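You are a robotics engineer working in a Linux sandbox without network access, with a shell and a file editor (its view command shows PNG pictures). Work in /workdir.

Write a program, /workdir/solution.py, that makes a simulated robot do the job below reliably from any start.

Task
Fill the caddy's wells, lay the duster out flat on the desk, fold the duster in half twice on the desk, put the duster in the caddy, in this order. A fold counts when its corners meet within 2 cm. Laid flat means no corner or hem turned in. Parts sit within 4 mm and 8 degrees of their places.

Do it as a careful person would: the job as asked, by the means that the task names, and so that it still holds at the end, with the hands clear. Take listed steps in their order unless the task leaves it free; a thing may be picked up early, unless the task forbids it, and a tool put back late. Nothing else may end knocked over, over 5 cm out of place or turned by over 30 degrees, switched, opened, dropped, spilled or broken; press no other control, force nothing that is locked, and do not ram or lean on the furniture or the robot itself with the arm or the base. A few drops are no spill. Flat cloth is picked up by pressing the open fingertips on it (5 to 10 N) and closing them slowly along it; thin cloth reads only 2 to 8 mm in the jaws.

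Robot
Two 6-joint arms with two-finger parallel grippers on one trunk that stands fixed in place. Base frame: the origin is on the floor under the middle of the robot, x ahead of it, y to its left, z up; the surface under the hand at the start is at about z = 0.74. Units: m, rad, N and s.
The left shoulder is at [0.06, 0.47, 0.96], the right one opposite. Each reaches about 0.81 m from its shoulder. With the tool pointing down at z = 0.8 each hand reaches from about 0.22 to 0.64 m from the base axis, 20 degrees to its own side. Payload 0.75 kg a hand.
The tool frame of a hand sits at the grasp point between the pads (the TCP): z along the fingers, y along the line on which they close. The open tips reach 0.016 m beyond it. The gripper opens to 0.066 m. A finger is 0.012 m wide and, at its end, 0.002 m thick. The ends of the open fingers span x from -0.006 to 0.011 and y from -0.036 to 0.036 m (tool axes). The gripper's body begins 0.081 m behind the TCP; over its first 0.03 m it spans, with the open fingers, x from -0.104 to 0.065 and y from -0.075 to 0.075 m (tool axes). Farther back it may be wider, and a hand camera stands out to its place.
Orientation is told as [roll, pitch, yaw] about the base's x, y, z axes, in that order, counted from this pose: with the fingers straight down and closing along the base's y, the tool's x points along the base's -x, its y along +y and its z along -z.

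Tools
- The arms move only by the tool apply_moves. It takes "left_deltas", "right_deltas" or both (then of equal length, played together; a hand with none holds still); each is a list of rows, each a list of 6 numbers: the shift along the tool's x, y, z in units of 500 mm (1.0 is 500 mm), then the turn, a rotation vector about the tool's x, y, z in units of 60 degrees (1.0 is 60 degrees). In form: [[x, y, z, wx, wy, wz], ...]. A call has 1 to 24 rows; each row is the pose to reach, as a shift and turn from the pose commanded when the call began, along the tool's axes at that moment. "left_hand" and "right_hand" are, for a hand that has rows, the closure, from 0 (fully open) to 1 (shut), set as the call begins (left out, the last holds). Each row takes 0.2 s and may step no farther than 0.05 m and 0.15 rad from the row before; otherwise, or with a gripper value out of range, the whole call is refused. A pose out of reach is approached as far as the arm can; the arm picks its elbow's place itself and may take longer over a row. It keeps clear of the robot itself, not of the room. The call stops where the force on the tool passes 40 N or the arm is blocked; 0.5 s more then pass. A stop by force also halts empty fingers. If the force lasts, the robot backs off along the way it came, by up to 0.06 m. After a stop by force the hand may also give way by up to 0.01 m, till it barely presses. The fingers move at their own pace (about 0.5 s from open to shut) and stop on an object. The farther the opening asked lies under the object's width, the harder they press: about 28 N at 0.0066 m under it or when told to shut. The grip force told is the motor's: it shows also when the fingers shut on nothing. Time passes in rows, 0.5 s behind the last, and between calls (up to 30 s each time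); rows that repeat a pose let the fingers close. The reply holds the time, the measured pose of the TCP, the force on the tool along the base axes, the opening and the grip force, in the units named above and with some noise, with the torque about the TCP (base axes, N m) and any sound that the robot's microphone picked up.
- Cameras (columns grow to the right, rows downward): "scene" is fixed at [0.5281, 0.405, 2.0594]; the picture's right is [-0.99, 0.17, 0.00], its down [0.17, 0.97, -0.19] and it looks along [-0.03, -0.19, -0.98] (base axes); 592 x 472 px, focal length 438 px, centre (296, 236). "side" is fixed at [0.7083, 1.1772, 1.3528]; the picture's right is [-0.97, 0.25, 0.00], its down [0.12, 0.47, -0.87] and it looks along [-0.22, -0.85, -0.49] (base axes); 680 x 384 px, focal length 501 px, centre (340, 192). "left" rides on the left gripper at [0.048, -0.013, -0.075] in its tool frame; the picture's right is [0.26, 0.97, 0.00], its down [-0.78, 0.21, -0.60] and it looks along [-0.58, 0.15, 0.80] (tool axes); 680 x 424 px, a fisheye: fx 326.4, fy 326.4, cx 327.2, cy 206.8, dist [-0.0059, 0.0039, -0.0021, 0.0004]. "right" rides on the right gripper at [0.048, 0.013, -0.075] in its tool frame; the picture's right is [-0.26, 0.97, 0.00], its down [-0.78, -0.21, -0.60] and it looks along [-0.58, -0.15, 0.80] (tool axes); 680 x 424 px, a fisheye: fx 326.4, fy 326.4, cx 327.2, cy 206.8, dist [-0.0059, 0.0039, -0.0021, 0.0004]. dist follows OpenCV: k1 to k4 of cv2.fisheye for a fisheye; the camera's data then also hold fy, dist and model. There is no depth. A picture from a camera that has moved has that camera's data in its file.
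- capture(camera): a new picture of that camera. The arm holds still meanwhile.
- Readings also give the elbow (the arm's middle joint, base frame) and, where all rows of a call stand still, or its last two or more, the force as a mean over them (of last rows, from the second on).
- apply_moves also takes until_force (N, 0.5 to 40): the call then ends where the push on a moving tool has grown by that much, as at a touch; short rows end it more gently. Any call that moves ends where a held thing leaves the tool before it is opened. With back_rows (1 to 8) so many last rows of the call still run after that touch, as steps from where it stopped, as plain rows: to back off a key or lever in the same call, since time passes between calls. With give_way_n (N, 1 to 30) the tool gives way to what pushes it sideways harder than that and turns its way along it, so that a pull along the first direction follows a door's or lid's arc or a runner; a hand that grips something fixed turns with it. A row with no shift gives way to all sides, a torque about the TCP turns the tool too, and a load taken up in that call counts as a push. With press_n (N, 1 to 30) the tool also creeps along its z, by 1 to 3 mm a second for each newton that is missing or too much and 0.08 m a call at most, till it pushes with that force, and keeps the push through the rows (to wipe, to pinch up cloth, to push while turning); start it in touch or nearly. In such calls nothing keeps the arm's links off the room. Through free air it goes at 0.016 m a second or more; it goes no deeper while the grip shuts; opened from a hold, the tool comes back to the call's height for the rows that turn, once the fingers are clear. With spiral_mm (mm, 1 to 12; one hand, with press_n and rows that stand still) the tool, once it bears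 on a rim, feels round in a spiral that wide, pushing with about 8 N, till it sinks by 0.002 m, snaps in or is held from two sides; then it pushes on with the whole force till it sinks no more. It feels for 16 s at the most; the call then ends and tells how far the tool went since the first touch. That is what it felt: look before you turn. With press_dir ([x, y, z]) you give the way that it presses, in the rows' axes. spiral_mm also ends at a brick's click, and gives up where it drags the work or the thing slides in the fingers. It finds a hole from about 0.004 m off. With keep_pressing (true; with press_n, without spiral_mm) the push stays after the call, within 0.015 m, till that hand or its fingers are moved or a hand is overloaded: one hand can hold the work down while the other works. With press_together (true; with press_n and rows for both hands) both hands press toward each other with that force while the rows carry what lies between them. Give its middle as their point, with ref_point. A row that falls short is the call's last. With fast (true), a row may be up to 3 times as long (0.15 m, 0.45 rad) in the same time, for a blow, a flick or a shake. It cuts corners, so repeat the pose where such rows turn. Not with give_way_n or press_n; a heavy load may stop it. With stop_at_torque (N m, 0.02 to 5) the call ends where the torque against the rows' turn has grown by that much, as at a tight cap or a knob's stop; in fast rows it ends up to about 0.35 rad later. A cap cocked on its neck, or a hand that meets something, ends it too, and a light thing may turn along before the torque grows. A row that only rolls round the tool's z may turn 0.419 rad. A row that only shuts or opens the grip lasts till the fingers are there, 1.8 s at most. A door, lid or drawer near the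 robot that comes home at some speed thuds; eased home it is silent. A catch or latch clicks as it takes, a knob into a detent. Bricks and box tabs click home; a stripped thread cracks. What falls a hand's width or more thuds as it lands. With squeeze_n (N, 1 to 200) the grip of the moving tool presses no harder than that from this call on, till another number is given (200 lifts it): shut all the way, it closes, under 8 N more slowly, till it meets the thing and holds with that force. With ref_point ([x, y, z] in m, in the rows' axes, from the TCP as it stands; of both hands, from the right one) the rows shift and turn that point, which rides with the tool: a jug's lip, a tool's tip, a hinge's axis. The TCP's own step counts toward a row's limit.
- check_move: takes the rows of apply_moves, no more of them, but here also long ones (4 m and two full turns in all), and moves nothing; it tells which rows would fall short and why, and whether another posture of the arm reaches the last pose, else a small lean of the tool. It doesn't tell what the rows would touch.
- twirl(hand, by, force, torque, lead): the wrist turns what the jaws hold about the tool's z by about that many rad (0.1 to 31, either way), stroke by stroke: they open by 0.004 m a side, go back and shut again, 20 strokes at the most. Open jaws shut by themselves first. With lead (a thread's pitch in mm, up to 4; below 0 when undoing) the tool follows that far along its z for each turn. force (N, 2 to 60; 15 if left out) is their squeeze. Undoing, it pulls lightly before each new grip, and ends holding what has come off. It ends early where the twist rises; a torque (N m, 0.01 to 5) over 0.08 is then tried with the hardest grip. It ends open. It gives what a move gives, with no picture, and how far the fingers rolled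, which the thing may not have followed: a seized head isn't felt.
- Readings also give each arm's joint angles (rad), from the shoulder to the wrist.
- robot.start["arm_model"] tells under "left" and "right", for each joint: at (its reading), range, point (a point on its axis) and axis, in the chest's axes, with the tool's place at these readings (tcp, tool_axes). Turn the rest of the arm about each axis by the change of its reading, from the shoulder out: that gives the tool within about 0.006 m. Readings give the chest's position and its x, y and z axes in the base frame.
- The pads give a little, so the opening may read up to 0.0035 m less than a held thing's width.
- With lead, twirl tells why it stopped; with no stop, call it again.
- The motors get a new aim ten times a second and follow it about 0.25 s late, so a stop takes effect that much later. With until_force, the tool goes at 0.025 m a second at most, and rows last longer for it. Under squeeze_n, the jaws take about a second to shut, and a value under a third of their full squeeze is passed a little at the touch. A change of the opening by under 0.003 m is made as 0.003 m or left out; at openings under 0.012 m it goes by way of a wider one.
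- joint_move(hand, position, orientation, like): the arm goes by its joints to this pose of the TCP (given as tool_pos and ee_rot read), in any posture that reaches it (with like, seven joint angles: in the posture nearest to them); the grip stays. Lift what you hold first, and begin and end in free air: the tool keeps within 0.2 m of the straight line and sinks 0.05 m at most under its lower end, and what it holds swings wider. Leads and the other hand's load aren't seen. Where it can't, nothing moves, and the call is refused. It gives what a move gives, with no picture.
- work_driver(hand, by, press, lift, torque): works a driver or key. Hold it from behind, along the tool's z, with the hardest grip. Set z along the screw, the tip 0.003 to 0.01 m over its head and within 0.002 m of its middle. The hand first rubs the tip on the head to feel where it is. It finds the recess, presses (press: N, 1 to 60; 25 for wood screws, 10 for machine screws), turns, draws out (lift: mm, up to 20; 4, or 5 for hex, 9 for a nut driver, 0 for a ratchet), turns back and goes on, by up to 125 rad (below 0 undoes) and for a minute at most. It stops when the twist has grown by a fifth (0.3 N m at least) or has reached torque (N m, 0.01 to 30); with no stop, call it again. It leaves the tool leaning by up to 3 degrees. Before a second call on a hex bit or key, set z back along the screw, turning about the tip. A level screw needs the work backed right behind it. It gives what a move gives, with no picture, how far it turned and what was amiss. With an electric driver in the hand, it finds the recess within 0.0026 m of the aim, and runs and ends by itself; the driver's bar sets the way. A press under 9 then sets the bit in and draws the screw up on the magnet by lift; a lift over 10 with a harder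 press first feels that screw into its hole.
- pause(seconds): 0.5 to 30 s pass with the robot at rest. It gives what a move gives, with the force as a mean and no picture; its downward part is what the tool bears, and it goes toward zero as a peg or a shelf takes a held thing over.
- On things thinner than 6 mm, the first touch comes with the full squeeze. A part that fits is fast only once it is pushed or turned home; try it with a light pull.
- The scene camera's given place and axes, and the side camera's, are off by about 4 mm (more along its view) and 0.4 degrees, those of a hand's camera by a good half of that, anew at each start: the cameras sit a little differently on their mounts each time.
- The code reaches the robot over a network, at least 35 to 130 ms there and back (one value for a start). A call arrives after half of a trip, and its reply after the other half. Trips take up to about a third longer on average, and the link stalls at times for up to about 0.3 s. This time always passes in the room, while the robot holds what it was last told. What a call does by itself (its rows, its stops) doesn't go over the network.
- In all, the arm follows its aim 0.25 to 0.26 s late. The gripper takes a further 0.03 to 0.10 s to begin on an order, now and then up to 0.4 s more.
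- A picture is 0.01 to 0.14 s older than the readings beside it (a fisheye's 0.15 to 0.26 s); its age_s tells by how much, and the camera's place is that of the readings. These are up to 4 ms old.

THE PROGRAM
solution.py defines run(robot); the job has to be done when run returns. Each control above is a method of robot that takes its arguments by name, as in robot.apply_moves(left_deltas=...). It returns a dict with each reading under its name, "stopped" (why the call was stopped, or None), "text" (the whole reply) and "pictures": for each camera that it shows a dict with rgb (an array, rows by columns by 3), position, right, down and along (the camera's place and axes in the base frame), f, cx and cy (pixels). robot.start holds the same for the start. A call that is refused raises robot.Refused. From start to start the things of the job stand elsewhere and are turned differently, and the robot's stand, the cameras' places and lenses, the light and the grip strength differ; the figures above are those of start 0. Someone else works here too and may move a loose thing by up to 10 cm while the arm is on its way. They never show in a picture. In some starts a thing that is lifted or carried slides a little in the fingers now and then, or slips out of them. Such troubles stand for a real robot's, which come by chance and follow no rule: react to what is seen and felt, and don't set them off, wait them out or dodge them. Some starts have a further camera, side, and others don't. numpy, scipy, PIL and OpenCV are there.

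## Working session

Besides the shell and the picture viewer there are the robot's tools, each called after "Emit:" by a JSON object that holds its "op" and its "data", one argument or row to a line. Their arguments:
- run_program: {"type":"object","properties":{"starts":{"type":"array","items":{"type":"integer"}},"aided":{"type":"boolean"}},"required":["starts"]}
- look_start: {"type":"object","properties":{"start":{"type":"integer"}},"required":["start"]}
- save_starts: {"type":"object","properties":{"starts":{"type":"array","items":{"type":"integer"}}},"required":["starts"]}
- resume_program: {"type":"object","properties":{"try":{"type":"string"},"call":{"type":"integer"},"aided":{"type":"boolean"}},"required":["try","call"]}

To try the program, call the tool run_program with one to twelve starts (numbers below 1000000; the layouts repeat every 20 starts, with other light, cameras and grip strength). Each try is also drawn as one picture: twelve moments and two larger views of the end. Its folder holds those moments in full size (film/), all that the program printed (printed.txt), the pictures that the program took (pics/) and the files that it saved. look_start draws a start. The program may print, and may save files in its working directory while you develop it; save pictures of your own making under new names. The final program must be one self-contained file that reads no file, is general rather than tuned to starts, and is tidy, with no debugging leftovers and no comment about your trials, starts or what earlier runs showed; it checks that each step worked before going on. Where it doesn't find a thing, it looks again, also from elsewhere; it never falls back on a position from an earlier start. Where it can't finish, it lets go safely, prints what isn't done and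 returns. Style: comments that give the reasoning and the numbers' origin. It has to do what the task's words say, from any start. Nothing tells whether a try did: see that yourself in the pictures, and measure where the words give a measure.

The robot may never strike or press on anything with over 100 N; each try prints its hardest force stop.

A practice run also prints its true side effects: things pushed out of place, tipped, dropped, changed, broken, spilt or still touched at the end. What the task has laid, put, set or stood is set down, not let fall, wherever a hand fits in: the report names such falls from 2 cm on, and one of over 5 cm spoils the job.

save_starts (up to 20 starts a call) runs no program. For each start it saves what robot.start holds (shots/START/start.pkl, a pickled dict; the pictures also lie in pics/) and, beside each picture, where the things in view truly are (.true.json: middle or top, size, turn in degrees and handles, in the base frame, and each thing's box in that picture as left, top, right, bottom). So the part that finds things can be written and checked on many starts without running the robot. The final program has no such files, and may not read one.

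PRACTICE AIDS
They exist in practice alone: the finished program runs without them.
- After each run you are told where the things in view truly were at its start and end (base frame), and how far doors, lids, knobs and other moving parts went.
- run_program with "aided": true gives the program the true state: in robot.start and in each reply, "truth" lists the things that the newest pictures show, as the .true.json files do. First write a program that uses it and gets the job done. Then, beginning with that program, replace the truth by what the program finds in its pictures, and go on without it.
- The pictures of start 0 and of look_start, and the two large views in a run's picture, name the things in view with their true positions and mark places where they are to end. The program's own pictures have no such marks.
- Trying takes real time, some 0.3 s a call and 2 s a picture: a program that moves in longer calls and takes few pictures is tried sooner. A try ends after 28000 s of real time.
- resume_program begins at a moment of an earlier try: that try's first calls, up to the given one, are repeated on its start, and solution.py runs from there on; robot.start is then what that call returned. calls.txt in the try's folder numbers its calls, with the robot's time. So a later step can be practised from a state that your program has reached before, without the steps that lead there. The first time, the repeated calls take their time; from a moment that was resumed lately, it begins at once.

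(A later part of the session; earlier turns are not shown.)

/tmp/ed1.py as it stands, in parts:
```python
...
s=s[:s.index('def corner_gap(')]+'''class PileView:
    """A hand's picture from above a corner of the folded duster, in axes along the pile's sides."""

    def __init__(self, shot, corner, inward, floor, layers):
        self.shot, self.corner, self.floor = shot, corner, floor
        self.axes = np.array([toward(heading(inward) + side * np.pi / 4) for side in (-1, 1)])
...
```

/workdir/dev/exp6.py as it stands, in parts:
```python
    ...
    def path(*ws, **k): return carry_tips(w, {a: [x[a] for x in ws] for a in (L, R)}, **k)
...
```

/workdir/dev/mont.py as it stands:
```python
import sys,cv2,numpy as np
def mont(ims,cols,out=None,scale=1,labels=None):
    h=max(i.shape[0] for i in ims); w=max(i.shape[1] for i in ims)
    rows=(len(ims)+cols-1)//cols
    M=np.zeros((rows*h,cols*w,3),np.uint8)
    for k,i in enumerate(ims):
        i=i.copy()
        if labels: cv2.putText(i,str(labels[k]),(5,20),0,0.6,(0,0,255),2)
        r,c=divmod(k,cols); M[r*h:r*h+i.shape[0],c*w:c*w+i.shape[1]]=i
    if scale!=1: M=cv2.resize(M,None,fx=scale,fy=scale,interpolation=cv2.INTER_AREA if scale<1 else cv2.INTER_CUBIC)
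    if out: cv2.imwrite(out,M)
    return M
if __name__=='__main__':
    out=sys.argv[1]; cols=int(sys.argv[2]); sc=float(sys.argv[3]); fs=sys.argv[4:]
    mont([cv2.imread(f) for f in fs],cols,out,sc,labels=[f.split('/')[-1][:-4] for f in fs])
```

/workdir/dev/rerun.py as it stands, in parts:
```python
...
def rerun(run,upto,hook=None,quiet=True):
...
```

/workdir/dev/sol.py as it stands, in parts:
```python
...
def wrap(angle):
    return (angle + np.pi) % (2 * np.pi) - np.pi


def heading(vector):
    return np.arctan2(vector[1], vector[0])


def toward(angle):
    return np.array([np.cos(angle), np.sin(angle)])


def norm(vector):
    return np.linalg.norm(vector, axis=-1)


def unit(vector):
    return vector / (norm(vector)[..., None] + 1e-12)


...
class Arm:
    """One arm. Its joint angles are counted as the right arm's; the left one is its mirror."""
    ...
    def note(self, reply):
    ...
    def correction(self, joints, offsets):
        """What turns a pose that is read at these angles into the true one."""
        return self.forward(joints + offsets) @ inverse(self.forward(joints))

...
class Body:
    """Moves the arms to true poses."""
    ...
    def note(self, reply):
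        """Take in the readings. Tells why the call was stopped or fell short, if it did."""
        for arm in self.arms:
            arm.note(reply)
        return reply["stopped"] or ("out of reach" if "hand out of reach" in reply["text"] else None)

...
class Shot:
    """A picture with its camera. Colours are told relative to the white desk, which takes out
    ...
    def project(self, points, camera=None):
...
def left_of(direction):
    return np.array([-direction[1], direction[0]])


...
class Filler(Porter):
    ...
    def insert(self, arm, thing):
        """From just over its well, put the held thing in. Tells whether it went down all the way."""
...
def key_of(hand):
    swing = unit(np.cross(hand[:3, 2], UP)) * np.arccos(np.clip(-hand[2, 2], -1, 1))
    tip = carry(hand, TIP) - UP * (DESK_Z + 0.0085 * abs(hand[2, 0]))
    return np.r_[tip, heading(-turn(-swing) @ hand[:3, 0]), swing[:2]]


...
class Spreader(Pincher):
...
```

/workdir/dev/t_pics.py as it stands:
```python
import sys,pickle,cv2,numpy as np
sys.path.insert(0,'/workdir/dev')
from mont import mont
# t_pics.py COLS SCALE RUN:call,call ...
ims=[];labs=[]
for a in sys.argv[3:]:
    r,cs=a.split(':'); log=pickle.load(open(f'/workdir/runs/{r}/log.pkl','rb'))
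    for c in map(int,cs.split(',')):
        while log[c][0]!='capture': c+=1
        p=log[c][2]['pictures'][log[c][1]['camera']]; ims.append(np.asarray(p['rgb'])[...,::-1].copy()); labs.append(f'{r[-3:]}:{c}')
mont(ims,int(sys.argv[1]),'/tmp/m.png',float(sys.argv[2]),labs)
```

```bash
cd /workdir && sed -n 1,110p src/70_pinch.py; cat > /tmp/sc.py <<'E'
import sys,pickle,cv2,numpy as np
sys.path.insert(0,'/workdir/dev')
from mont import mont
import sol
r,a,b=sys.argv[1],int(sys.argv[2]),int(sys.argv[3]); log=pickle.load(open(f'/workdir/runs/{r}/log.pkl','rb')); ims=[];labs=[]
for c in range(a,b+1):
    if log[c][0]=='capture' and log[c][1]['camera']=='scene':
        p=log[c][2]['pictures']['scene']; sh=sol.Shot(p,None)
        xs,ys=np.meshgrid(np.arange(.2,.8,.0025),np.arange(.55,-.3,-.0025),indexing='ij')
        pix=sh.project(np.dstack([xs,ys,np.full(xs.shape,.75)]))
        im=cv2.remap(np.ascontiguousarray(np.asarray(p['rgb'])[...,::-1]),*np.float32(pix).transpose(2,0,1),cv2.INTER_CUBIC)[::-1]
        ims.append(np.ascontiguousarray(im)); labs.append(str(c))
mont(ims,int(sys.argv[4]),'/tmp/m.png',float(sys.argv[5]),labs)
E
cp /tmp/sc.py dev/t_scene.py; python3 dev/t_scene.py 048_start406 325 725 6 0.72
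```

```text
# ---------------------------------------------------------------------------------------------
# Holding cloth. A hand's state is told as a key: its fingertips' x, y and height over the desk,
# its yaw, and the level rotation vector by which it is swung from hanging straight down.
# ---------------------------------------------------------------------------------------------
TIP = np.array([0.0025, 0, TIP_LENGTH])     # the middle of the fingers' ends, which are 17 mm long
INSET = 0.015                               # a pinch's middle is this far from a corner
LEANS = sorted(np.arange(-0.5, 0.76, 0.05), key=abs)    # beyond these the hand's body meets the desk
HOVER = pose(-UP * 0.07)                    # from here a hand's camera sees the hem sharply


def hand_at(key):
    axes = turn([*key[4:], 0]) @ tool_axes(key[3])
    return pose(key[:3] + UP * (DESK_Z + 0.0085 * abs(axes[2, 0])) - axes @ TIP, axes)


def key_of(hand):
    swing = unit(np.cross(hand[:3, 2], UP)) * np.arccos(np.clip(-hand[2, 2], -1, 1))
    tip = carry(hand, TIP) - UP * (DESK_Z + 0.0085 * abs(hand[2, 0]))
    return np.r_[tip, heading(-turn(-swing) @ hand[:3, 0]), swing[:2]]


class Pinch:
    """A way to set the open fingers on cloth. As they close, it buckles up between the pads."""

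    def __init__(self, middle, inward, opening, step, mark):
        self.middle, self.inward, self.opening = middle, inward, opening
        self.inner, self.outer = (middle + side * inward * opening / 2 for side in (1, -1))
        self.roll = np.arcsin(step / opening)   # the inner finger stands higher by step
        self.mark = mark                    # where the hand's camera is to find the outline
        self.shift = np.zeros(2)            # from the scene camera's cloth to the hand camera's
        self.arm = self.yaw = self.lean = None

    @classmethod
    def at_edge(cls, edge, inward, depth, layers=1, mark=None):
        """One finger bears on the cloth, so deep from its edge, and draws all layers against the
        other, which stands on the desk 11 mm beside it."""
        return cls(edge + inward * (depth - 0.011) / 2, inward, depth + 0.011, 0.001 + layers * 0.0028,
                   edge + 0.008 * inward if mark is None else mark)

    @classmethod
    def ridge(cls, middle, across, mark):
        """Both fingers bear on the cloth. At this opening they raise only the top layer."""
        return cls(middle, across, 0.042, 0, mark)

    def by(self, arm, yaw, lean):
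        pinch = copy.copy(self)
        pinch.arm, pinch.yaw, pinch.lean = arm, yaw, lean
        return pinch

    def hand(self, height):
        axes = turn(np.r_[-left_of(self.inward), 0] * self.roll) @ tool_axes(self.yaw, self.lean)
        return hand_at(np.r_[self.middle + self.shift, height, key_of(pose((0, 0, 0), axes))[3:]])

    def view(self):
        """The hand's pose for a look at the mark. Its camera sees nothing that lies behind it."""
        ahead = toward(self.yaw)
        return shifted(self.hand(0) @ HOVER, np.r_[ahead * min((self.mark - self.middle) @ ahead, 0), 0])

    def in_reach(self, spare=0.0):
        out = np.r_[spare * unit(self.middle - self.arm.shoulder[:2]), 0]
        return self.arm.reaches(*(shifted(hand, out) for hand in (
            self.view(), self.hand(0.02), self.hand(0), self.hand(-0.025))))


class Pincher(Porter):
    doubted = None                          # where the duster lay when a hand's camera missed it

    def plan_pinch(self, arm, ways, ahead=None, solids=()):
        """The best (cost, Pinch) that this arm can make of the ways (cost, Pinch).
        With ahead, the hand has to face that way."""
        best, solids = (np.inf, None), self.obstacles() + list(solids)
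        for (extra, way), side in itertools.product(ways, (-1, 1)):
            yaw = heading(way.inward) + side * np.pi / 2
            if (ahead is not None and toward(yaw) @ ahead <= 0) or desk_margin(self.survey.desk, way.outer) < 0.006:
                continue
            for lean in LEANS:
                pinch = way.by(arm, yaw, lean)
                if pinch.in_reach() and pinch.in_reach(0.006):
                    hands = [pinch.view(), pinch.hand(0.02), pinch.hand(0)]
                    room = min(clearance(hand_points(opening), hands, solids) for opening in (pinch.opening, 0.01))
                    cost = extra + abs(lean) + 0.1 * arm.solve(hands[2])[5] ** 2 + max(0.025 - room, 0) * 40
                    if room > 0.008 and cost < best[0]:
                        best = cost, pinch
                    if room > 0.025:
                        break
        return best

    def plan_beside(self, arm, ways, mine, other):
        """When the other hand takes a corner too, this one faces it, and stays on its own side of
        the middle between the two."""
        ahead = unit(other - mine)
        beyond = Solid(on_desk([*((mine + other + ahead) / 2), heading(ahead)]), (1, 1, 1))
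        return self.plan_pinch(arm, ways, ahead, [beyond])

    def plan_corner(self, arm, tip, partner=None, best_way=None):
        """A corner can be taken from any side between its two hems' normals."""
        ways = []
        for angle in heading(tip.inward) + np.linspace(-np.pi / 4, np.pi / 4, 5):
            along = left_of(toward(angle))
            edge = tip.xy + along * (along @ tip.inward) * np.sqrt(2) * INSET
            cost = 0.5 * abs(wrap(angle - heading(tip.inward if best_way is None else best_way)))
            ways.append((cost, Pinch.at_edge(edge, toward(angle), 0.028)))
        return self.plan_pinch(arm, ways) if partner is None else self.plan_beside(arm, ways, tip.xy, partner.xy)

    def look_closely(self, arm, place, guess=(0, 0), reach=0.02, drawn=None):
        """How far the outline at a place is from where the scene camera saw it, as this hand has it."""
        shot = self.survey.shoot(arm)
        shot.hide(self.others())
        return shift_seen(shot, self.survey.desk, drawn or self.cloth.drawn, self.cloth.z, place, guess, reach)
```

View /tmp/m.png

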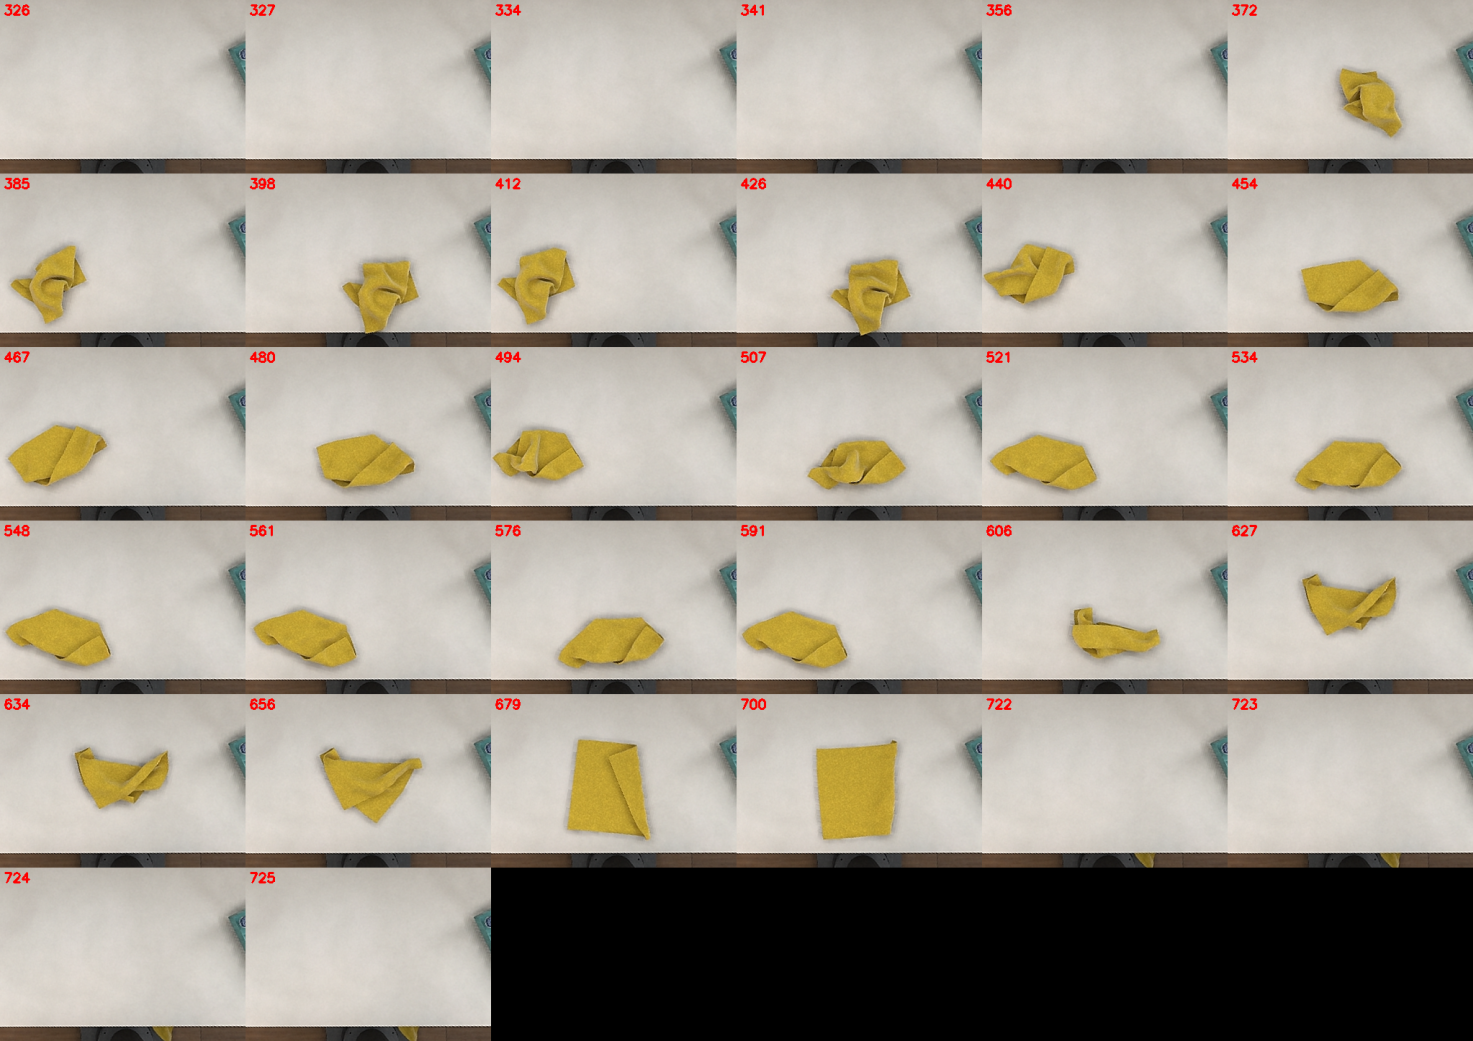

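```bash
cd /workdir && python3 - <<'E'
import pickle,numpy as np
np.set_printoptions(precision=3,suppress=True,linewidth=200)
log=pickle.load(open('runs/048_start406/log.pkl','rb'))
for c in range(712,719):
    n,k,o=log[c]; t=o['text']; print(c,n,[l for l in t.splitlines() if not l.startswith(('left_','right_','chest'))], o['left_force'],o['right_force'],o['right_ft_torque'])
for c in (700,704,707,722,725):
    print(c,[ (t['own_corners'],t['centre']) for t in log[c][2].get('truth',[]) if t['name']=='duster'])
E
ls runs/048_start406/film; sed -n 712,723p runs/048_start406/calls.txt
```

```text
712 apply_moves ['t: 1020.4', "left joints allow a turn about the tool's z of: [3.491, -2.443]", "right joints allow a turn about the tool's z of: [3.491, -2.443]"] [2.5, -4.1, 11.2] [-3.1, -4.6, 10.5] [0.03, -0.06, 0.03]
713 apply_moves ['t: 1025.8', "left joints allow a turn about the tool's z of: [1.745, -4.189]", "right joints allow a turn about the tool's z of: [3.84, -2.094]"] [-20.5, -5.1, -7.6] [-19.2, -3.4, -5.0] [-0.13, 0.27, 0.1]
714 apply_moves ['t: 1027.0', "left joints allow a turn about the tool's z of: [1.745, -4.189]", "right joints allow a turn about the tool's z of: [3.84, -2.094]"] [-20.6, -5.3, -7.0] [-19.2, -2.2, -4.5] [-0.17, 0.28, 0.15]
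715 apply_moves ['t: 1032.5', "left joints allow a turn about the tool's z of: [2.094, -4.014]", "right joints allow a turn about the tool's z of: [3.491, -2.443]", 'stops so far: 1, the hardest at 40 N', 'stopped in row 24 (right hand): the force on the tool passed its limit at 40 N (the readings are from after the stop); the commanded pose is now the measured one'] [-6.6, -1.2, 0.3] [-7.6, -7.5, 0.2] [0.41, -0.21, -0.03]
716 apply_moves ['t: 1035.0', "left joints allow a turn about the tool's z of: [2.094, -4.014]", "right joints allow a turn about the tool's z of: [3.491, -2.443]", 'stops so far: 1, the hardest at 40 N'] [-5.0, 4.5, 2.9] [1.1, 0.8, 1.6] [0.06, 0.04, -0.05]
717 apply_moves ['t: 1036.5', "left joints allow a turn about the tool's z of: [2.094, -3.84]", "right joints allow a turn about the tool's z of: [3.491, -2.443]", 'stops so far: 1, the hardest at 40 N'] [0.9, 3.6, -7.9] [0.0, -3.3, -5.5] [0.64, -0.13, 0.06]
718 apply_moves ['t: 1037.9', "left joints allow a turn about the tool's z of: [2.094, -3.84]", 'stops so far: 1, the hardest at 40 N'] [0.3, -0.6, -6.5] [2.1, 3.0, 3.5] [0.0, 0.04, 0.01]
700 [([[0.298, 0.244, 0.743], [0.613, 0.267, 0.743], [0.643, 0.003, 0.743], [0.364, 0.078, 0.743]], [0.468, 0.112, 0.745])]
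704 [([[0.298, 0.244, 0.743], [0.613, 0.267, 0.743], [0.643, 0.003, 0.743], [0.364, 0.078, 0.743]], [0.468, 0.112, 0.745])]
707 [([[0.298, 0.244, 0.743], [0.613, 0.267, 0.743], [0.643, 0.003, 0.743], [0.364, 0.078, 0.743]], [0.468, 0.112, 0.745])]
722 [([[0.258, -0.039, 0.011], [0.178, -0.112, 0.067], [-0.029, -0.247, 0.044], [0.249, -0.288, 0.007]], [0.164, -0.169, 0.034])]
725 [([[0.284, -0.063, 0.032], [0.176, -0.112, 0.075], [-0.029, -0.247, 0.044], [0.249, -0.288, 0.007]], [0.17, -0.173, 0.03])]
00_0s.png
01_88s.png
02_197s.png
03_359s.png
04_490s.png
05_618s.png
06_739s.png
07_820s.png
08_1005s.png
09_1056s.png
10_1058s.png
11_1065s.png
712 1020.4 s apply_moves
713 1025.8 s apply_moves
714 1027.0 s apply_moves
715 1032.5 s apply_moves
716 1035.0 s apply_moves
717 1036.5 s apply_moves
718 1037.9 s apply_moves
719 1039.4 s joint_move
720 1040.7 s apply_moves
721 1043.1 s joint_move
722 1043.2 s capture
723 1043.3 s capture
```

View /workdir/runs/048_start406/film.png

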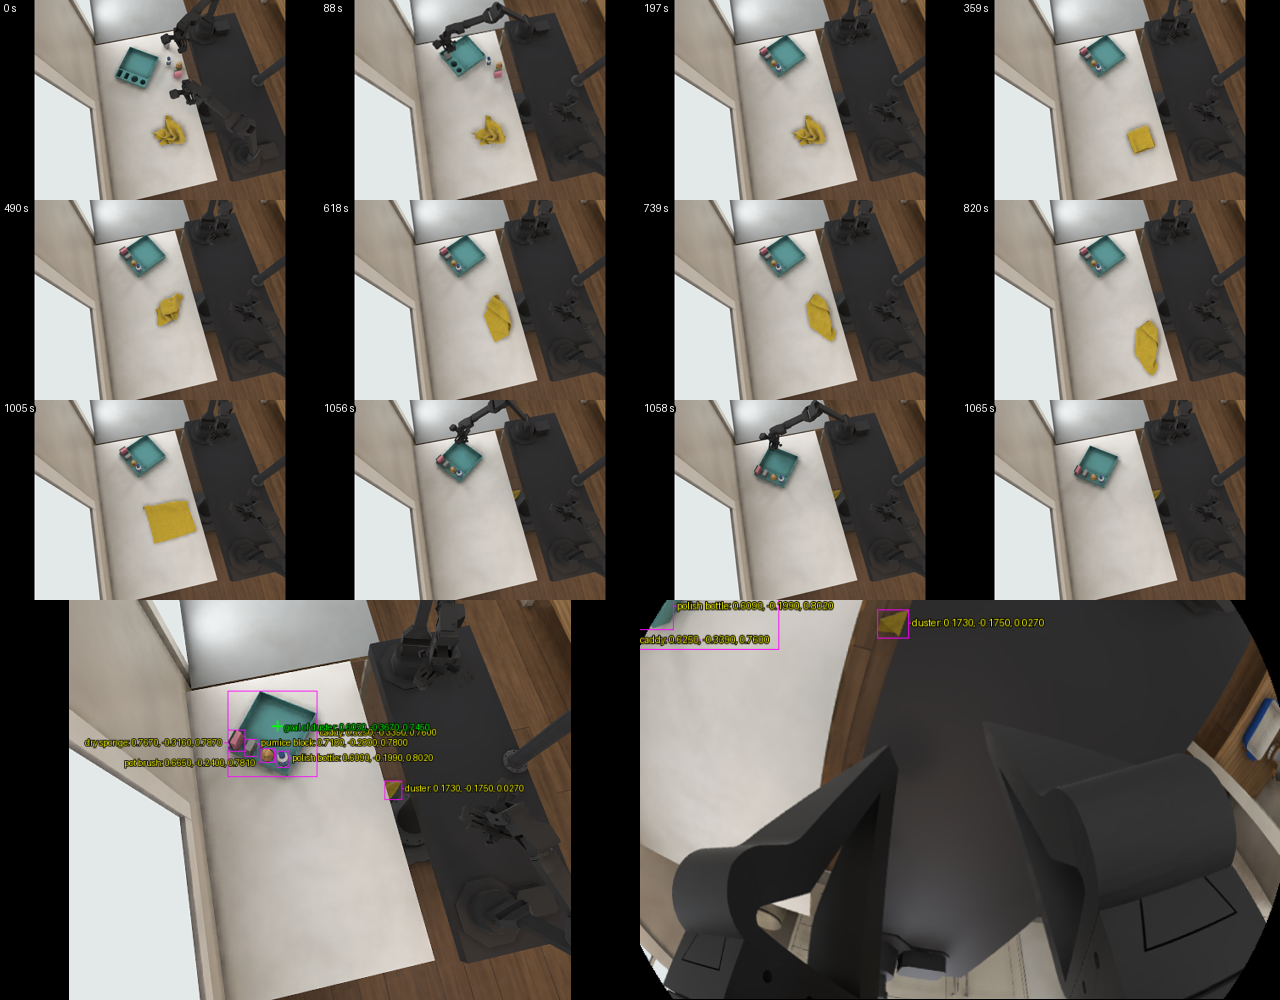

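```bash
cd /workdir && cat > /tmp/d.py <<'E'
import sys; sys.path.insert(0,'/workdir/dev')
from rerun import *
def hook(m,r):
    wg=m.Spreader.lift_and_lay
    def f(s,p,span,far):
        print(r.i,'span',span,far,[(q.middle,q.inner,round(q.yaw,2),q.lean) for q in p],s.near_x,s.flat_y,s.turn_over,file=sys.stderr); return wg(s,p,span,far)
    m.Spreader.lift_and_lay=f
    n=m.Body.note
    def g(s,reply):
        o=n(s,reply)
        if r.i>=710: print(r.i,[m.key_of(a.pose) for a in s.arms],[m.key_of(a.correction(a.aim_joints,a.offsets)@a.aim)[:3] for a in s.arms],file=sys.stderr)
        return o
    m.Body.note=g
m,w,log=rerun('048_start406',721,hook)
print(w.survey.desk, m.DESK_SIZE, m.STAND_FRONT)
for c in range(719,722): print([l for l in log[c][2]['text'].splitlines() if not l.startswith(('left','right','chest'))])
E
time python3 /tmp/d.py; python3 dev/t_pics.py 2 0.8 048_start406:704,707
```

```text
[ 0.598 -0.    -0.001] [0.7 1.2] 0.19
['t: 1039.4', 'stops so far: 1, the hardest at 40 N']
['t: 1040.7', 'stops so far: 1, the hardest at 40 N']
['t: 1043.1', 'stops so far: 1, the hardest at 40 N']197 span 0.2633778504913851 True [(array([ 0.399, -0.013]), array([0.389, 0.004]), np.float64(0.52), np.float64(-1.1102230246251565e-16)), (array([0.629, 0.15 ]), array([0.611, 0.142]), np.float64(-1.13), np.float64(0.6499999999999997))] 0.32 0.125 False
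606 span 0.277333264025723 True [(array([ 0.412, -0.052]), array([ 0.395, -0.043]), np.float64(1.08), np.float64(-1.1102230246251565e-16)), (array([0.482, 0.211]), array([0.463, 0.21 ]), np.float64(-1.51), np.float64(0.04999999999999982))] 0.32 0.125 False
627 span 0.26770683188647004 True [(array([ 0.588, -0.029]), array([ 0.576, -0.013]), np.float64(0.67), np.float64(0.6499999999999997)), (array([0.594, 0.271]), array([0.575, 0.265]), np.float64(-1.28), np.float64(0.09999999999999987))] 0.32 0.125 False
634 span 0.26770683188647004 True [(array([ 0.588, -0.029]), array([ 0.576, -0.013]), np.float64(0.67), np.float64(0.6499999999999997)), (array([0.594, 0.271]), array([0.575, 0.265]), np.float64(-1.28), np.float64(0.09999999999999987))] 0.32 0.125 False
656 span 0.28090650395666217 False [(array([ 0.564, -0.05 ]), array([ 0.559, -0.032]), np.float64(3.39), np.float64(-0.4)), (array([0.377, 0.093]), array([0.387, 0.109]), np.float64(-0.6), np.float64(0.24999999999999978))] 0.32 0.125 False
679 span 0.281236476388732 False [(array([0.313, 0.015]), array([0.332, 0.012]), np.float64(1.39), np.float64(0.04999999999999982)), (array([0.344, 0.266]), array([0.363, 0.265]), np.float64(-1.61), np.float64(0.09999999999999987))] 0.32 0.125 True
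700 span 0.2675892925991334 False [(array([0.327, 0.035]), array([0.346, 0.034]), np.float64(1.49), np.float64(0.34999999999999987)), (array([0.318, 0.24 ]), array([0.318, 0.221]), np.float64(0.02), np.float64(-1.1102230246251565e-16))] 0.32 0.125 False
710 [array([ 0.322,  0.231,  0.005,  0.021, -0.098, -0.004]), array([ 0.331,  0.032,  0.002,  1.508,  0.349, -0.124])] [array([0.331, 0.226, 0.04 ]), array([0.337, 0.039, 0.053])]
711 [array([ 0.322,  0.23 ,  0.003,  0.019, -0.1  , -0.006]), array([ 0.332,  0.033, -0.001,  1.51 ,  0.358, -0.129])] [array([0.32 , 0.23 , 0.004]), array([0.33 , 0.033, 0.003])]
712 [array([ 0.322,  0.227,  0.003,  0.015, -0.109, -0.011]), array([ 0.332,  0.037,  0.001,  1.509,  0.366, -0.132])] [array([0.32 , 0.23 , 0.001]), array([ 0.33 ,  0.033, -0.006])]
713 [array([ 0.643,  0.223,  0.323, -1.609, -0.241, -0.507]), array([ 0.634,  0.018,  0.313,  1.616,  0.721, -0.84 ])] [array([0.32 , 0.23 , 0.001]), array([ 0.33 ,  0.033, -0.006])]
714 [array([ 0.645,  0.223,  0.323, -1.608, -0.242, -0.51 ]), array([ 0.635,  0.018,  0.314,  1.617,  0.725, -0.842])] [array([0.661, 0.262, 0.332]), array([ 0.661, -0.011,  0.332])]
715 [array([ 0.357,  0.228,  0.027, -1.568, -0.066, -0.038]), array([ 0.335,  0.024,  0.03 ,  1.599,  0.088, -0.006])] [array([0.661, 0.262, 0.332]), array([ 0.661, -0.011,  0.332])]
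716 [array([ 0.359,  0.234,  0.027, -1.57 , -0.054, -0.034]), array([ 0.339,  0.02 ,  0.03 ,  1.591,  0.081, -0.006])] [array([0.357, 0.228, 0.027]), array([0.335, 0.024, 0.03 ])]
717 [array([ 0.365,  0.241,  0.122, -1.562,  0.011, -0.004]), array([ 0.348,  0.016,  0.127,  1.58 , -0.002, -0.013])] [array([0.356, 0.228, 0.026]), array([0.335, 0.024, 0.029])]
718 [array([ 0.363,  0.238,  0.249, -1.589,  0.013, -0.007]), array([ 0.349,  0.023,  0.156,  1.583,  0.048, -0.039])] [array([0.363, 0.23 , 0.136]), array([0.342, 0.026, 0.154])]
719 [array([ 0.13 ,  0.234,  0.326, -2.194, -0.005,  0.002]), array([ 0.348,  0.021,  0.154,  1.583,  0.044, -0.037])] [array([0.358, 0.234, 0.263]), array([0.342, 0.026, 0.154])]
720 [array([ 0.13 ,  0.234,  0.326, -2.196, -0.004, -0.   ]), array([ 0.344,  0.014,  0.252,  1.598,  0.053, -0.041])] [array([0.128, 0.237, 0.331]), array([0.342, 0.026, 0.154])]
721 [array([ 0.13 ,  0.234,  0.326, -2.198, -0.003,  0.001]), array([ 0.131, -0.231,  0.326,  2.205,  0.01 , -0.002])] [array([0.128, 0.237, 0.331]), array([0.337, 0.017, 0.251])]

real	0m24.954s
user	0m24.854s
sys	0m1.205s
```

View /tmp/m.png

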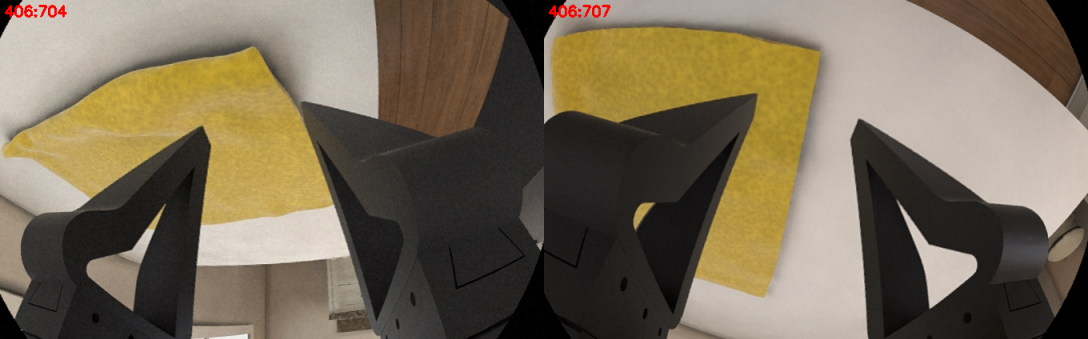

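```bash
cd /workdir && cat > /tmp/s.py <<'E'
import pickle,glob,numpy as np,sys
from scipy.spatial.transform import Rotation as R
rows=[]
for f in sorted(glob.glob('/workdir/runs/04[238]_*/log.pkl')):
    log=pickle.load(open(f,'rb'))
    for c,(n,k,o) in enumerate(log):
        if n=='apply_moves' and k.get('left_hand')==1.0 and k.get('right_hand')==1.0 and 'refused' not in o:
            d=lambda o:np.linalg.norm(np.subtract(o['left_tool_pos'],o['right_tool_pos']))
            seq=[]
            for n2,k2,o2 in log[c+1:c+12]:
                if n2!='apply_moves' or 'left_hand' in k2 or 'right_hand' in k2: break
                seq.append(o2)
            if seq and (len(log)>c+len(seq)+1 and log[c+len(seq)+1][0]!='capture'):
                rows.append((round(d(seq[-1])*1000),f[14:26],c,round(d(o)*1000),[round(d(s)*1000) for s in seq],[round(o[a+'_width']*1000,1) for a in ('left','right')],[round(seq[-1][a+'_force'][1]) for a in ('left','right')]))
rows.sort(); print(len(rows))
for r in rows[:22]: print(r)
print(np.percentile([r[0] for r in rows],[10,25,50,75,90]))
E
time python3 /tmp/s.py; python3 dev/t_scene.py 048_start405 314 660 8 0.55; cp /tmp/m.png /tmp/m1.png; python3 dev/t_scene.py 048_start412 334 665 8 0.55; python3 -c "
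import cv2,numpy as np; cv2.imwrite('/tmp/m.png',np.vstack([cv2.imread('/tmp/m1.png'),cv2.imread('/tmp/m.png')]))"
```

```text
145
(205, '048_start406', 712, 197, [212, 212, 205], [3.2, 4.4], [-1, -8])
(211, '043_start402', 426, 201, [219, 212, 211], [4.7, 2.5], [-1, 21])
(213, '042_start381', 376, 209, [210, 210, 213], [5.5, 6.9], [1, 17])
(242, '043_start394', 352, 269, [268, 242], [3.8, 3.8], [-7, 16])
(243, '042_start382', 426, 254, [245, 243, 243], [4.0, 5.0], [6, -14])
(247, '043_start403', 726, 237, [250, 247], [2.9, 3.6], [-14, 24])
(248, '043_start403', 566, 213, [249, 248, 248], [2.9, 3.6], [8, -16])
(249, '043_start402', 600, 229, [259, 249], [3.2, 4.0], [-14, 24])
(250, '042_start385', 222, 253, [256, 250], [2.6, 3.7], [6, -15])
(251, '042_start386', 386, 292, [254, 251], [11.7, 4.9], [8, -15])
(251, '042_start386', 515, 263, [260, 259, 251], [3.1, 2.9], [-5, 18])
(251, '043_start395', 291, 234, [244, 251], [4.1, 3.0], [5, -12])
(251, '043_start403', 489, 237, [253, 251], [6.2, 4.3], [6, -14])
(253, '043_start392', 286, 212, [258, 253], [3.9, 3.0], [3, -11])
(253, '043_start403', 252, 272, [257, 253], [2.4, 5.0], [8, -15])
(253, '048_start405', 233, 248, [259, 253], [2.5, 3.6], [7, -17])
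(253, '048_start405', 574, 262, [264, 253], [3.2, 9.0], [5, -5])
(254, '043_start402', 241, 245, [256, 256, 254], [2.5, 3.2], [7, -12])
(254, '048_start406', 669, 221, [261, 260, 254], [2.5, 3.7], [-18, 28])
(255, '042_start383', 478, 232, [262, 255], [6.1, 2.7], [3, -4])
(255, '043_start394', 507, 265, [279, 255, 255], [3.8, 4.2], [-6, 16])
(255, '048_start412', 256, 212, [260, 255], [3.8, 3.2], [4, -1])
[253. 260. 267. 275. 280.]
real	0m4.777s
user	0m2.333s
sys	0m2.457s
```

View /tmp/m.png

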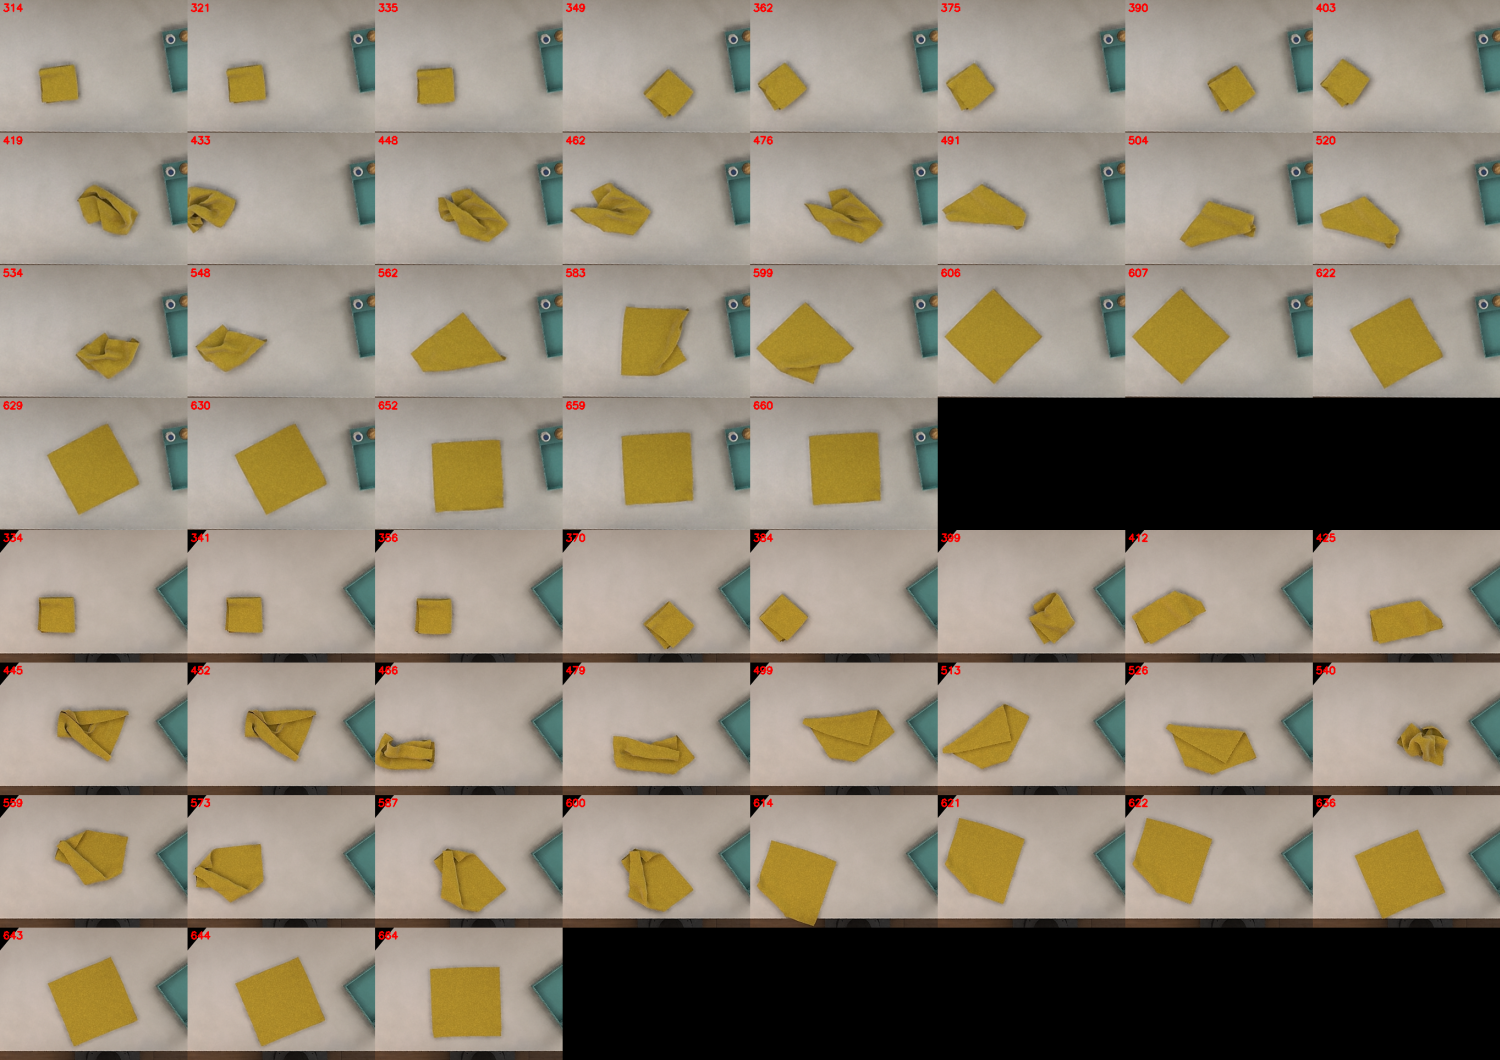

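```bash
cd /workdir && cat > /tmp/s.py <<'E'
import pickle,glob,numpy as np,sys
sys.path.insert(0,'/workdir/dev')
from sol import *
rows=[]
for f in sorted(glob.glob('/workdir/runs/04[238]_*/log.pkl')):
    log=pickle.load(open(f,'rb')); D=None
    for c,(n,k,o) in enumerate(log):
        for t in o.get('truth',[]):
            if t['name']=='duster' and n=='capture': D=t
        if n=='apply_moves' and k.get('squeeze_n')==60 and D and ('left_hand' in k)!=('right_hand' in k):
            a='left' if 'left_hand' in k else 'right'
            if abs(log[c-1][2].get(a+'_width',0)-.042)>.002: continue
            K=np.array(D['own_corners']); 
            if norm(K[:,None,:2]-K[:,:2]).max()>.04: continue
            arm=Arm(a); arm.note(o); key=key_of(arm.read); m=K[:,:2].mean(0); ctr=np.array(D['centre'][:2]); inw=unit(ctr-m)
            off=key[:2]-K[K[:,2].argmax(),:2]
            close=left_of(toward(key[3])); ang=np.degrees(wrap(2*(heading(close)-heading(inw)))/2)
            after=[]; ws=[]
            for n2,k2,o2 in log[c+1:c+22]:
                if n2=='apply_moves' and not after and len(ws)<2: ws.append(round(o2[a+'_width']*1000,1))
                if n2=='capture' and k2['camera']=='scene': after=[t['lies_open'] for t in o2['truth'] if t['name']=='duster']; break
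            rows.append((round(off@inw*1000),round(off@left_of(inw)*1000),round(ang),'tray' if K[:,2].min()>.7465 else 'desk',f[14:26],c,round(o[a+'_width']*1000,1),ws,after,round(log[c-1][2][a+'_force'][2])))
for r in sorted(rows): print(*r)
E
python3 /tmp/s.py; grep -h "FLAT TOSS" runs/04[238]_*/printed.txt | cut -c1-150
```

```text
28 19 -4 desk 043_start396 453 7.0 [6.1, 5.8] [0.57] 12
34 7 73 tray 048_start410 411 6.6 [5.4, 3.6] [0.26] 11
40 3 -63 tray 048_start406 364 5.3 [1.8, 1.8] [0.31] 14
40 18 -52 tray 043_start395 438 3.7 [3.5, 3.6] [0.29] 12
41 1 -70 tray 043_start392 415 6.4 [3.7, 3.7] [0.29] 12
41 28 -18 tray 042_start382 379 4.3 [4.3, 4.0] [0.25] 12
43 14 -55 tray 043_start393 554 7.0 [2.7, 2.7] [0.35] 10
45 11 -52 tray 043_start403 414 4.1 [3.8, 3.8] [0.25] 10
48 16 -54 tray 042_start381 331 8.4 [6.2, 4.9] [0.23] 10
95 61 -69 tray 048_start406 350 1.4 [0.7, 26.7] [0.26] 9
97 65 37 tray 042_start391 1159 5.9 [4.2, 4.2] [0.24] 10
98 -57 87 desk 043_start396 608 5.4 [0.0, 25.9] [0.26] 11
101 77 -1 tray 042_start391 899 4.9 [4.4, 4.3] [0.29] 10
102 70 -10 tray 042_start386 336 4.3 [4.1, 3.8] [0.27] 11
103 -59 -90 desk 042_start383 459 4.9 [4.2, 4.2] [0.36] 13
104 -58 46 desk 043_start396 650 4.5 [3.8, 3.8] [0.36] 13
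104 -57 -88 desk 043_start402 582 6.8 [6.1, 6.1] [0.39] 13
104 -50 -83 desk 042_start391 1319 7.2 [0.0, 26.0] [0.27] 11
106 -65 -85 desk 042_start384 460 5.0 [4.3, 3.8] [0.27] 12
106 -64 -86 desk 043_start396 408 2.2 [1.0, 1.0] [0.27] 11
106 -63 -84 desk 048_start412 350 3.8 [0.0, 25.9] [0.27] 14
106 -63 88 desk 043_start402 337 7.2 [0.0, 25.9] [0.27] 10
107 -75 90 desk 048_start405 329 2.2 [0.0, 25.9] [0.27] 13
107 -50 54 desk 048_start412 392 8.6 [8.0, 8.0] [0.32] 12
108 -54 -90 desk 042_start387 323 7.0 [3.5, 0.0] [0.32] 13
108 -53 -85 desk 048_start405 370 0.0 [24.1, 25.9] [0.28] 13
109 -60 -89 desk 042_start380 679 4.1 [3.9, 3.9] [0.35] 13
109 78 26 tray 042_start391 336 8.5 [3.6, 3.6] [0.22] 9
110 -54 -87 desk 043_start403 706 7.4 [3.8, 3.8] [0.41] 10
110 96 -47 tray 043_start393 379 9.2 [8.1, 7.0] [0.33] 13
111 -63 85 desk 043_start394 473 7.0 [4.5, 4.5] [0.41] 9
112 67 84 tray 042_start388 867 6.3 [5.0, 5.0] [0.29] 12
112 79 -53 tray 042_start380 483 8.0 [3.9, 3.7] [0.32] 11
112 89 44 desk 042_start391 1359 10.5 [9.1, 9.0] [0.28] 14
114 -58 85 desk 043_start394 333 5.1 [4.5, 4.5] [0.49] 12
115 -55 90 desk 043_start397 440 8.2 [7.4, 7.0] [0.26] 12
119 76 -83 tray 042_start388 385 6.3 [3.6, 3.0] [0.2] 12
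163 14 -86 desk 042_start388 578 7.6 [6.9, 6.9] [0.3] 12
164 25 1 desk 043_start402 380 6.5 [5.4, 5.4] [0.31] 12
166 18 -80 desk 042_start391 1589 7.5 [6.5, 6.4] [0.21] 13
177 13 -89 desk 042_start386 626 7.2 [3.6, 3.4] [0.26] 12
600   786s FLAT TOSS 8 |0.32 drag 3 |0.34 drag 4 |0.44 far 4/6 O |0.43 drag 5 |0.57 drag 2 |0.58 far 4/3 O slide |1.00 a1.006
797  1096s FLAT TOSS 4 |0.35 drag 3 |0.46 drag 2 |0.71 drag 2 |0.70 drag 2 |0.70 TOSS 5 |0.30 near 3/6 O |0.70 near 4/4 I |1.00 a1.012
470   641s FLAT TOSS 8 |0.23 drag 9 |0.35 drag 5 |0.37 far 7/6 GIVEUP@378 [4.3, 3.6] O |0.35 TOSS 4 |0.34 drag 3 |0.36 drag 4 |0.45 drag 5 |0.48 far 3
478   626s FLAT TOSS 4 |0.25 drag 3 |0.37 drag 5 |0.40 near 5/4 O |0.89 near 5/4 O |0.99a0.988 near 4/4 I |1.00 a0.998
605   822s FLAT TOSS 4 |0.36 far 6/5 O |0.75 near 3/3 I |0.91 near 3/4 O |1.00 a1.005
509   665s FLAT TOSS 5 |0.36 near 3/6 O |1.00a0.980 near 5/4 O |1.00 a0.990
382   531s FLAT TOSS 5 |0.40 far 7/5 O |0.48 near 4/10 O |0.75 near 11/5 O |0.96 near 4/4 I |0.99 a0.987
599   860s FLAT TOSS 5 GIVEUP@463 [3.8] |0.27 drag 3 |0.27 drag 5 |0.30 drag 3 |0.30 TOSS 14 |0.33 drag 3 |0.34 drag 6 |0.40 drag 4 |0.40 far 3/3 O sl
416   569s FLAT TOSS 4 |0.27 drag 4 |0.30 drag 3 |0.40 near 5/12 O |0.64 near 4/4 I |1.00 a1.003
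548   780s FLAT TOSS 8 |0.36 drag 3 |0.37 drag 3 |0.42 near 3/3 I |0.92 near 3/4 O |1.00 a1.014
711  1034s FLAT TOSS 7 |0.26 drag 3 |0.28 drag 5 |0.28 TOSS 8 |0.42 drag 3 |0.42 near 2/4 I |0.99 a1.001
845  1244s FLAT TOSS 7 |0.42 drag 3 |0.42 drag 3 |0.50 near 4/2 I |0.89 near 4/4 O |1.00 a1.007
397   508s FLAT TOSS 7 GIVEUP@326 [0.0] |0.32 drag 4 |0.61 drag 3 |0.66 far 4/3 O slide |1.00 a1.012
498   647s FLAT TOSS 6 |0.20 drag 7 |0.21 drag 3 |0.33 drag 5 |0.33 drag 5 |0.42 far 5/4 O |0.79 near 3/5 O slide |1.00 a1.012
752  1048s FLAT TOSS 8 |0.30 drag 3 |0.30 drag 7 |0.31 TOSS 5 |0.47 drag 3 |0.63 drag 5 |0.62 drag 3 |0.64 TOSS 5 |0.31 far 3/5 O |0.54 near 3/3 I |0.
965  1380s FLAT TOSS 6 |0.29 drag 4 |0.38 drag 4 |0.42 near 4/4 I |0.66 near 4/7 O |0.69 near 4/3 I |0.99 a1.002
658   932s FLAT TOSS 8 |0.22 drag 5 |0.29 drag 7 |0.29 drag 3 |0.31 TOSS 10 |0.43 drag 3 |0.54 drag 3 |0.62 drag TOSS 6 |0.45 drag 6 |0.46 drag 3 |0.4
784  1130s FLAT TOSS 6 |0.36 far 9/5 O |0.51 near 3/4 I |0.98a0.979 near 3/3 O |0.99 a0.998
1043  1530s FLAT TOSS 5 |0.29 drag 3 |0.31 drag 6 |0.32 TOSS 9 |0.27 drag 3 |0.30 drag 3 |0.33 near 4/4 I |0.81 near 7/3 O |0.98a0.973 near 3/3 I |0.9
1243  1838s FLAT TOSS 6 |0.24 drag 3 |0.33 drag 4 |0.34 far 10/3 O |0.67 near 3/5 O slide |1.00 a1.001
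1514  2248s FLAT TOSS 7 GIVEUP@1321 [0.0] |0.27 drag 4 |0.28 drag MISS@1350 26 |0.28 TOSS 10 |0.28 drag 4 |0.29 drag 7 |0.29 TOSS 9 |0.22 drag 5 |0.33
1770  2642s FLAT TOSS 8 |0.21 drag 4 |0.31 drag 5 |0.32 drag 4 |0.34 TOSS 8 |0.24 drag 3 |0.28 drag 5 |0.38 far 5/4 O |0.94 near 4/4 I |0.92 near 4/2 
542   746s FLAT TOSS 6 |0.29 drag 3 |0.30 drag 7 |0.31 TOSS 9 |0.46 drag 2 |0.47 drag 5 |0.51 drag 3 |0.52 far 3/7 O |0.62 near 4/4 I |0.99 a0.996
445   574s FLAT TOSS 9 |0.33 drag 5 |0.36 drag 4 |0.48 far 2/6 O slide |1.00 a1.018
659   902s FLAT TOSS 7 |0.35 drag 5 |0.36 drag 4 |0.38 TOSS 6 |0.39 drag 4 |0.39 near 7/4 O |0.53 near 3/4 I |1.00 a1.009
390   471s FLAT TOSS 5 |0.49 near 4/4 I |0.94 near 4/4 O slide |1.00 a1.011
547   701s FLAT TOSS 7 |0.41 near MISS@493 30/26 O |0.44 near 4/4 I |0.95 near 4/4 O slide |1.00 a1.007
528   713s FLAT TOSS 4 |0.29 drag 2 |0.31 drag 8 |0.41 drag 6 |0.77 drag 6 |0.91 slide |0.92 near 2/4 I |1.00 a0.988
529   710s FLAT TOSS 2 |0.27 drag MISS@428 26 |0.27 drag 7 |0.27 TOSS 7 |0.57 drag 3 |0.76 near 3/4 I |0.87 near 3/4 O slide |1.00 a1.014
726  1007s FLAT TOSS 5 GIVEUP@610 [0.0] |0.26 drag 4 |0.28 drag 8 |0.27 TOSS 4 |0.36 drag 5 |0.37 drag 3 |0.62 far 3/3 O |0.64 near 4/4 I |0.99 a0.988
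524   697s FLAT TOSS 8 |0.26 drag 4 |0.46 drag 3 |0.47 near 3/4 I |0.91 near 3/4 O slide |1.00 a1.020
504   660s FLAT TOSS 7 GIVEUP@339 [0.0] |0.27 drag 5 |0.27 drag 4 |0.28 TOSS 6 |0.31 drag 2 |0.35 drag 4 |0.47 far 2/5 GIVEUP@428 [4.3, 2.5] O |0.42 f
645   873s FLAT TOSS 7 |0.39 near 4/3 I |0.94 near 3/3 O slide |1.00 a1.023
627   926s FLAT TOSS 4 |0.25 drag 5 |0.26 drag 6 |0.28 TOSS 11 |0.31 drag 3 |0.33 near 4/6 O |0.52 drag 3 |0.52 drag TOSS 2 GIVEUP@521 [0.0] |0.52 dra
735  1091s FLAT TOSS 7 |0.41 near 4/3 I |1.00 a0.989
660   909s FLAT TOSS 2 GIVEUP@331 [0.0] |0.27 drag 3 |0.29 drag 10 |0.28 TOSS MISS@373 26 |0.28 drag 4 |0.29 drag 7 |0.29 TOSS 4 |0.39 drag 5 |0.38 dr
724  1043s FLAT TOSS blind@339 MISS@339 42 |0.27 TOSS blind@346 1 GIVEUP@352 [0.7] |0.26 TOSS 5 |0.31 drag 2 |0.34 drag 4 |0.39 drag 4 |0.39 drag 3 |0
496   662s FLAT TOSS 7 |0.26 drag 3 |0.26 drag 8 |0.29 TOSS 8 |0.42 drag 3 |0.47 near 3/3 I |1.00 a1.006
664   970s FLAT TOSS 4 GIVEUP@352 [0.0] |0.27 drag 3 |0.28 drag 8 |0.28 TOSS 9 |0.32 drag 4 |0.46 drag 3 |0.46 near 3/8 O |0.50 far MISS@450 38/39 O |
```

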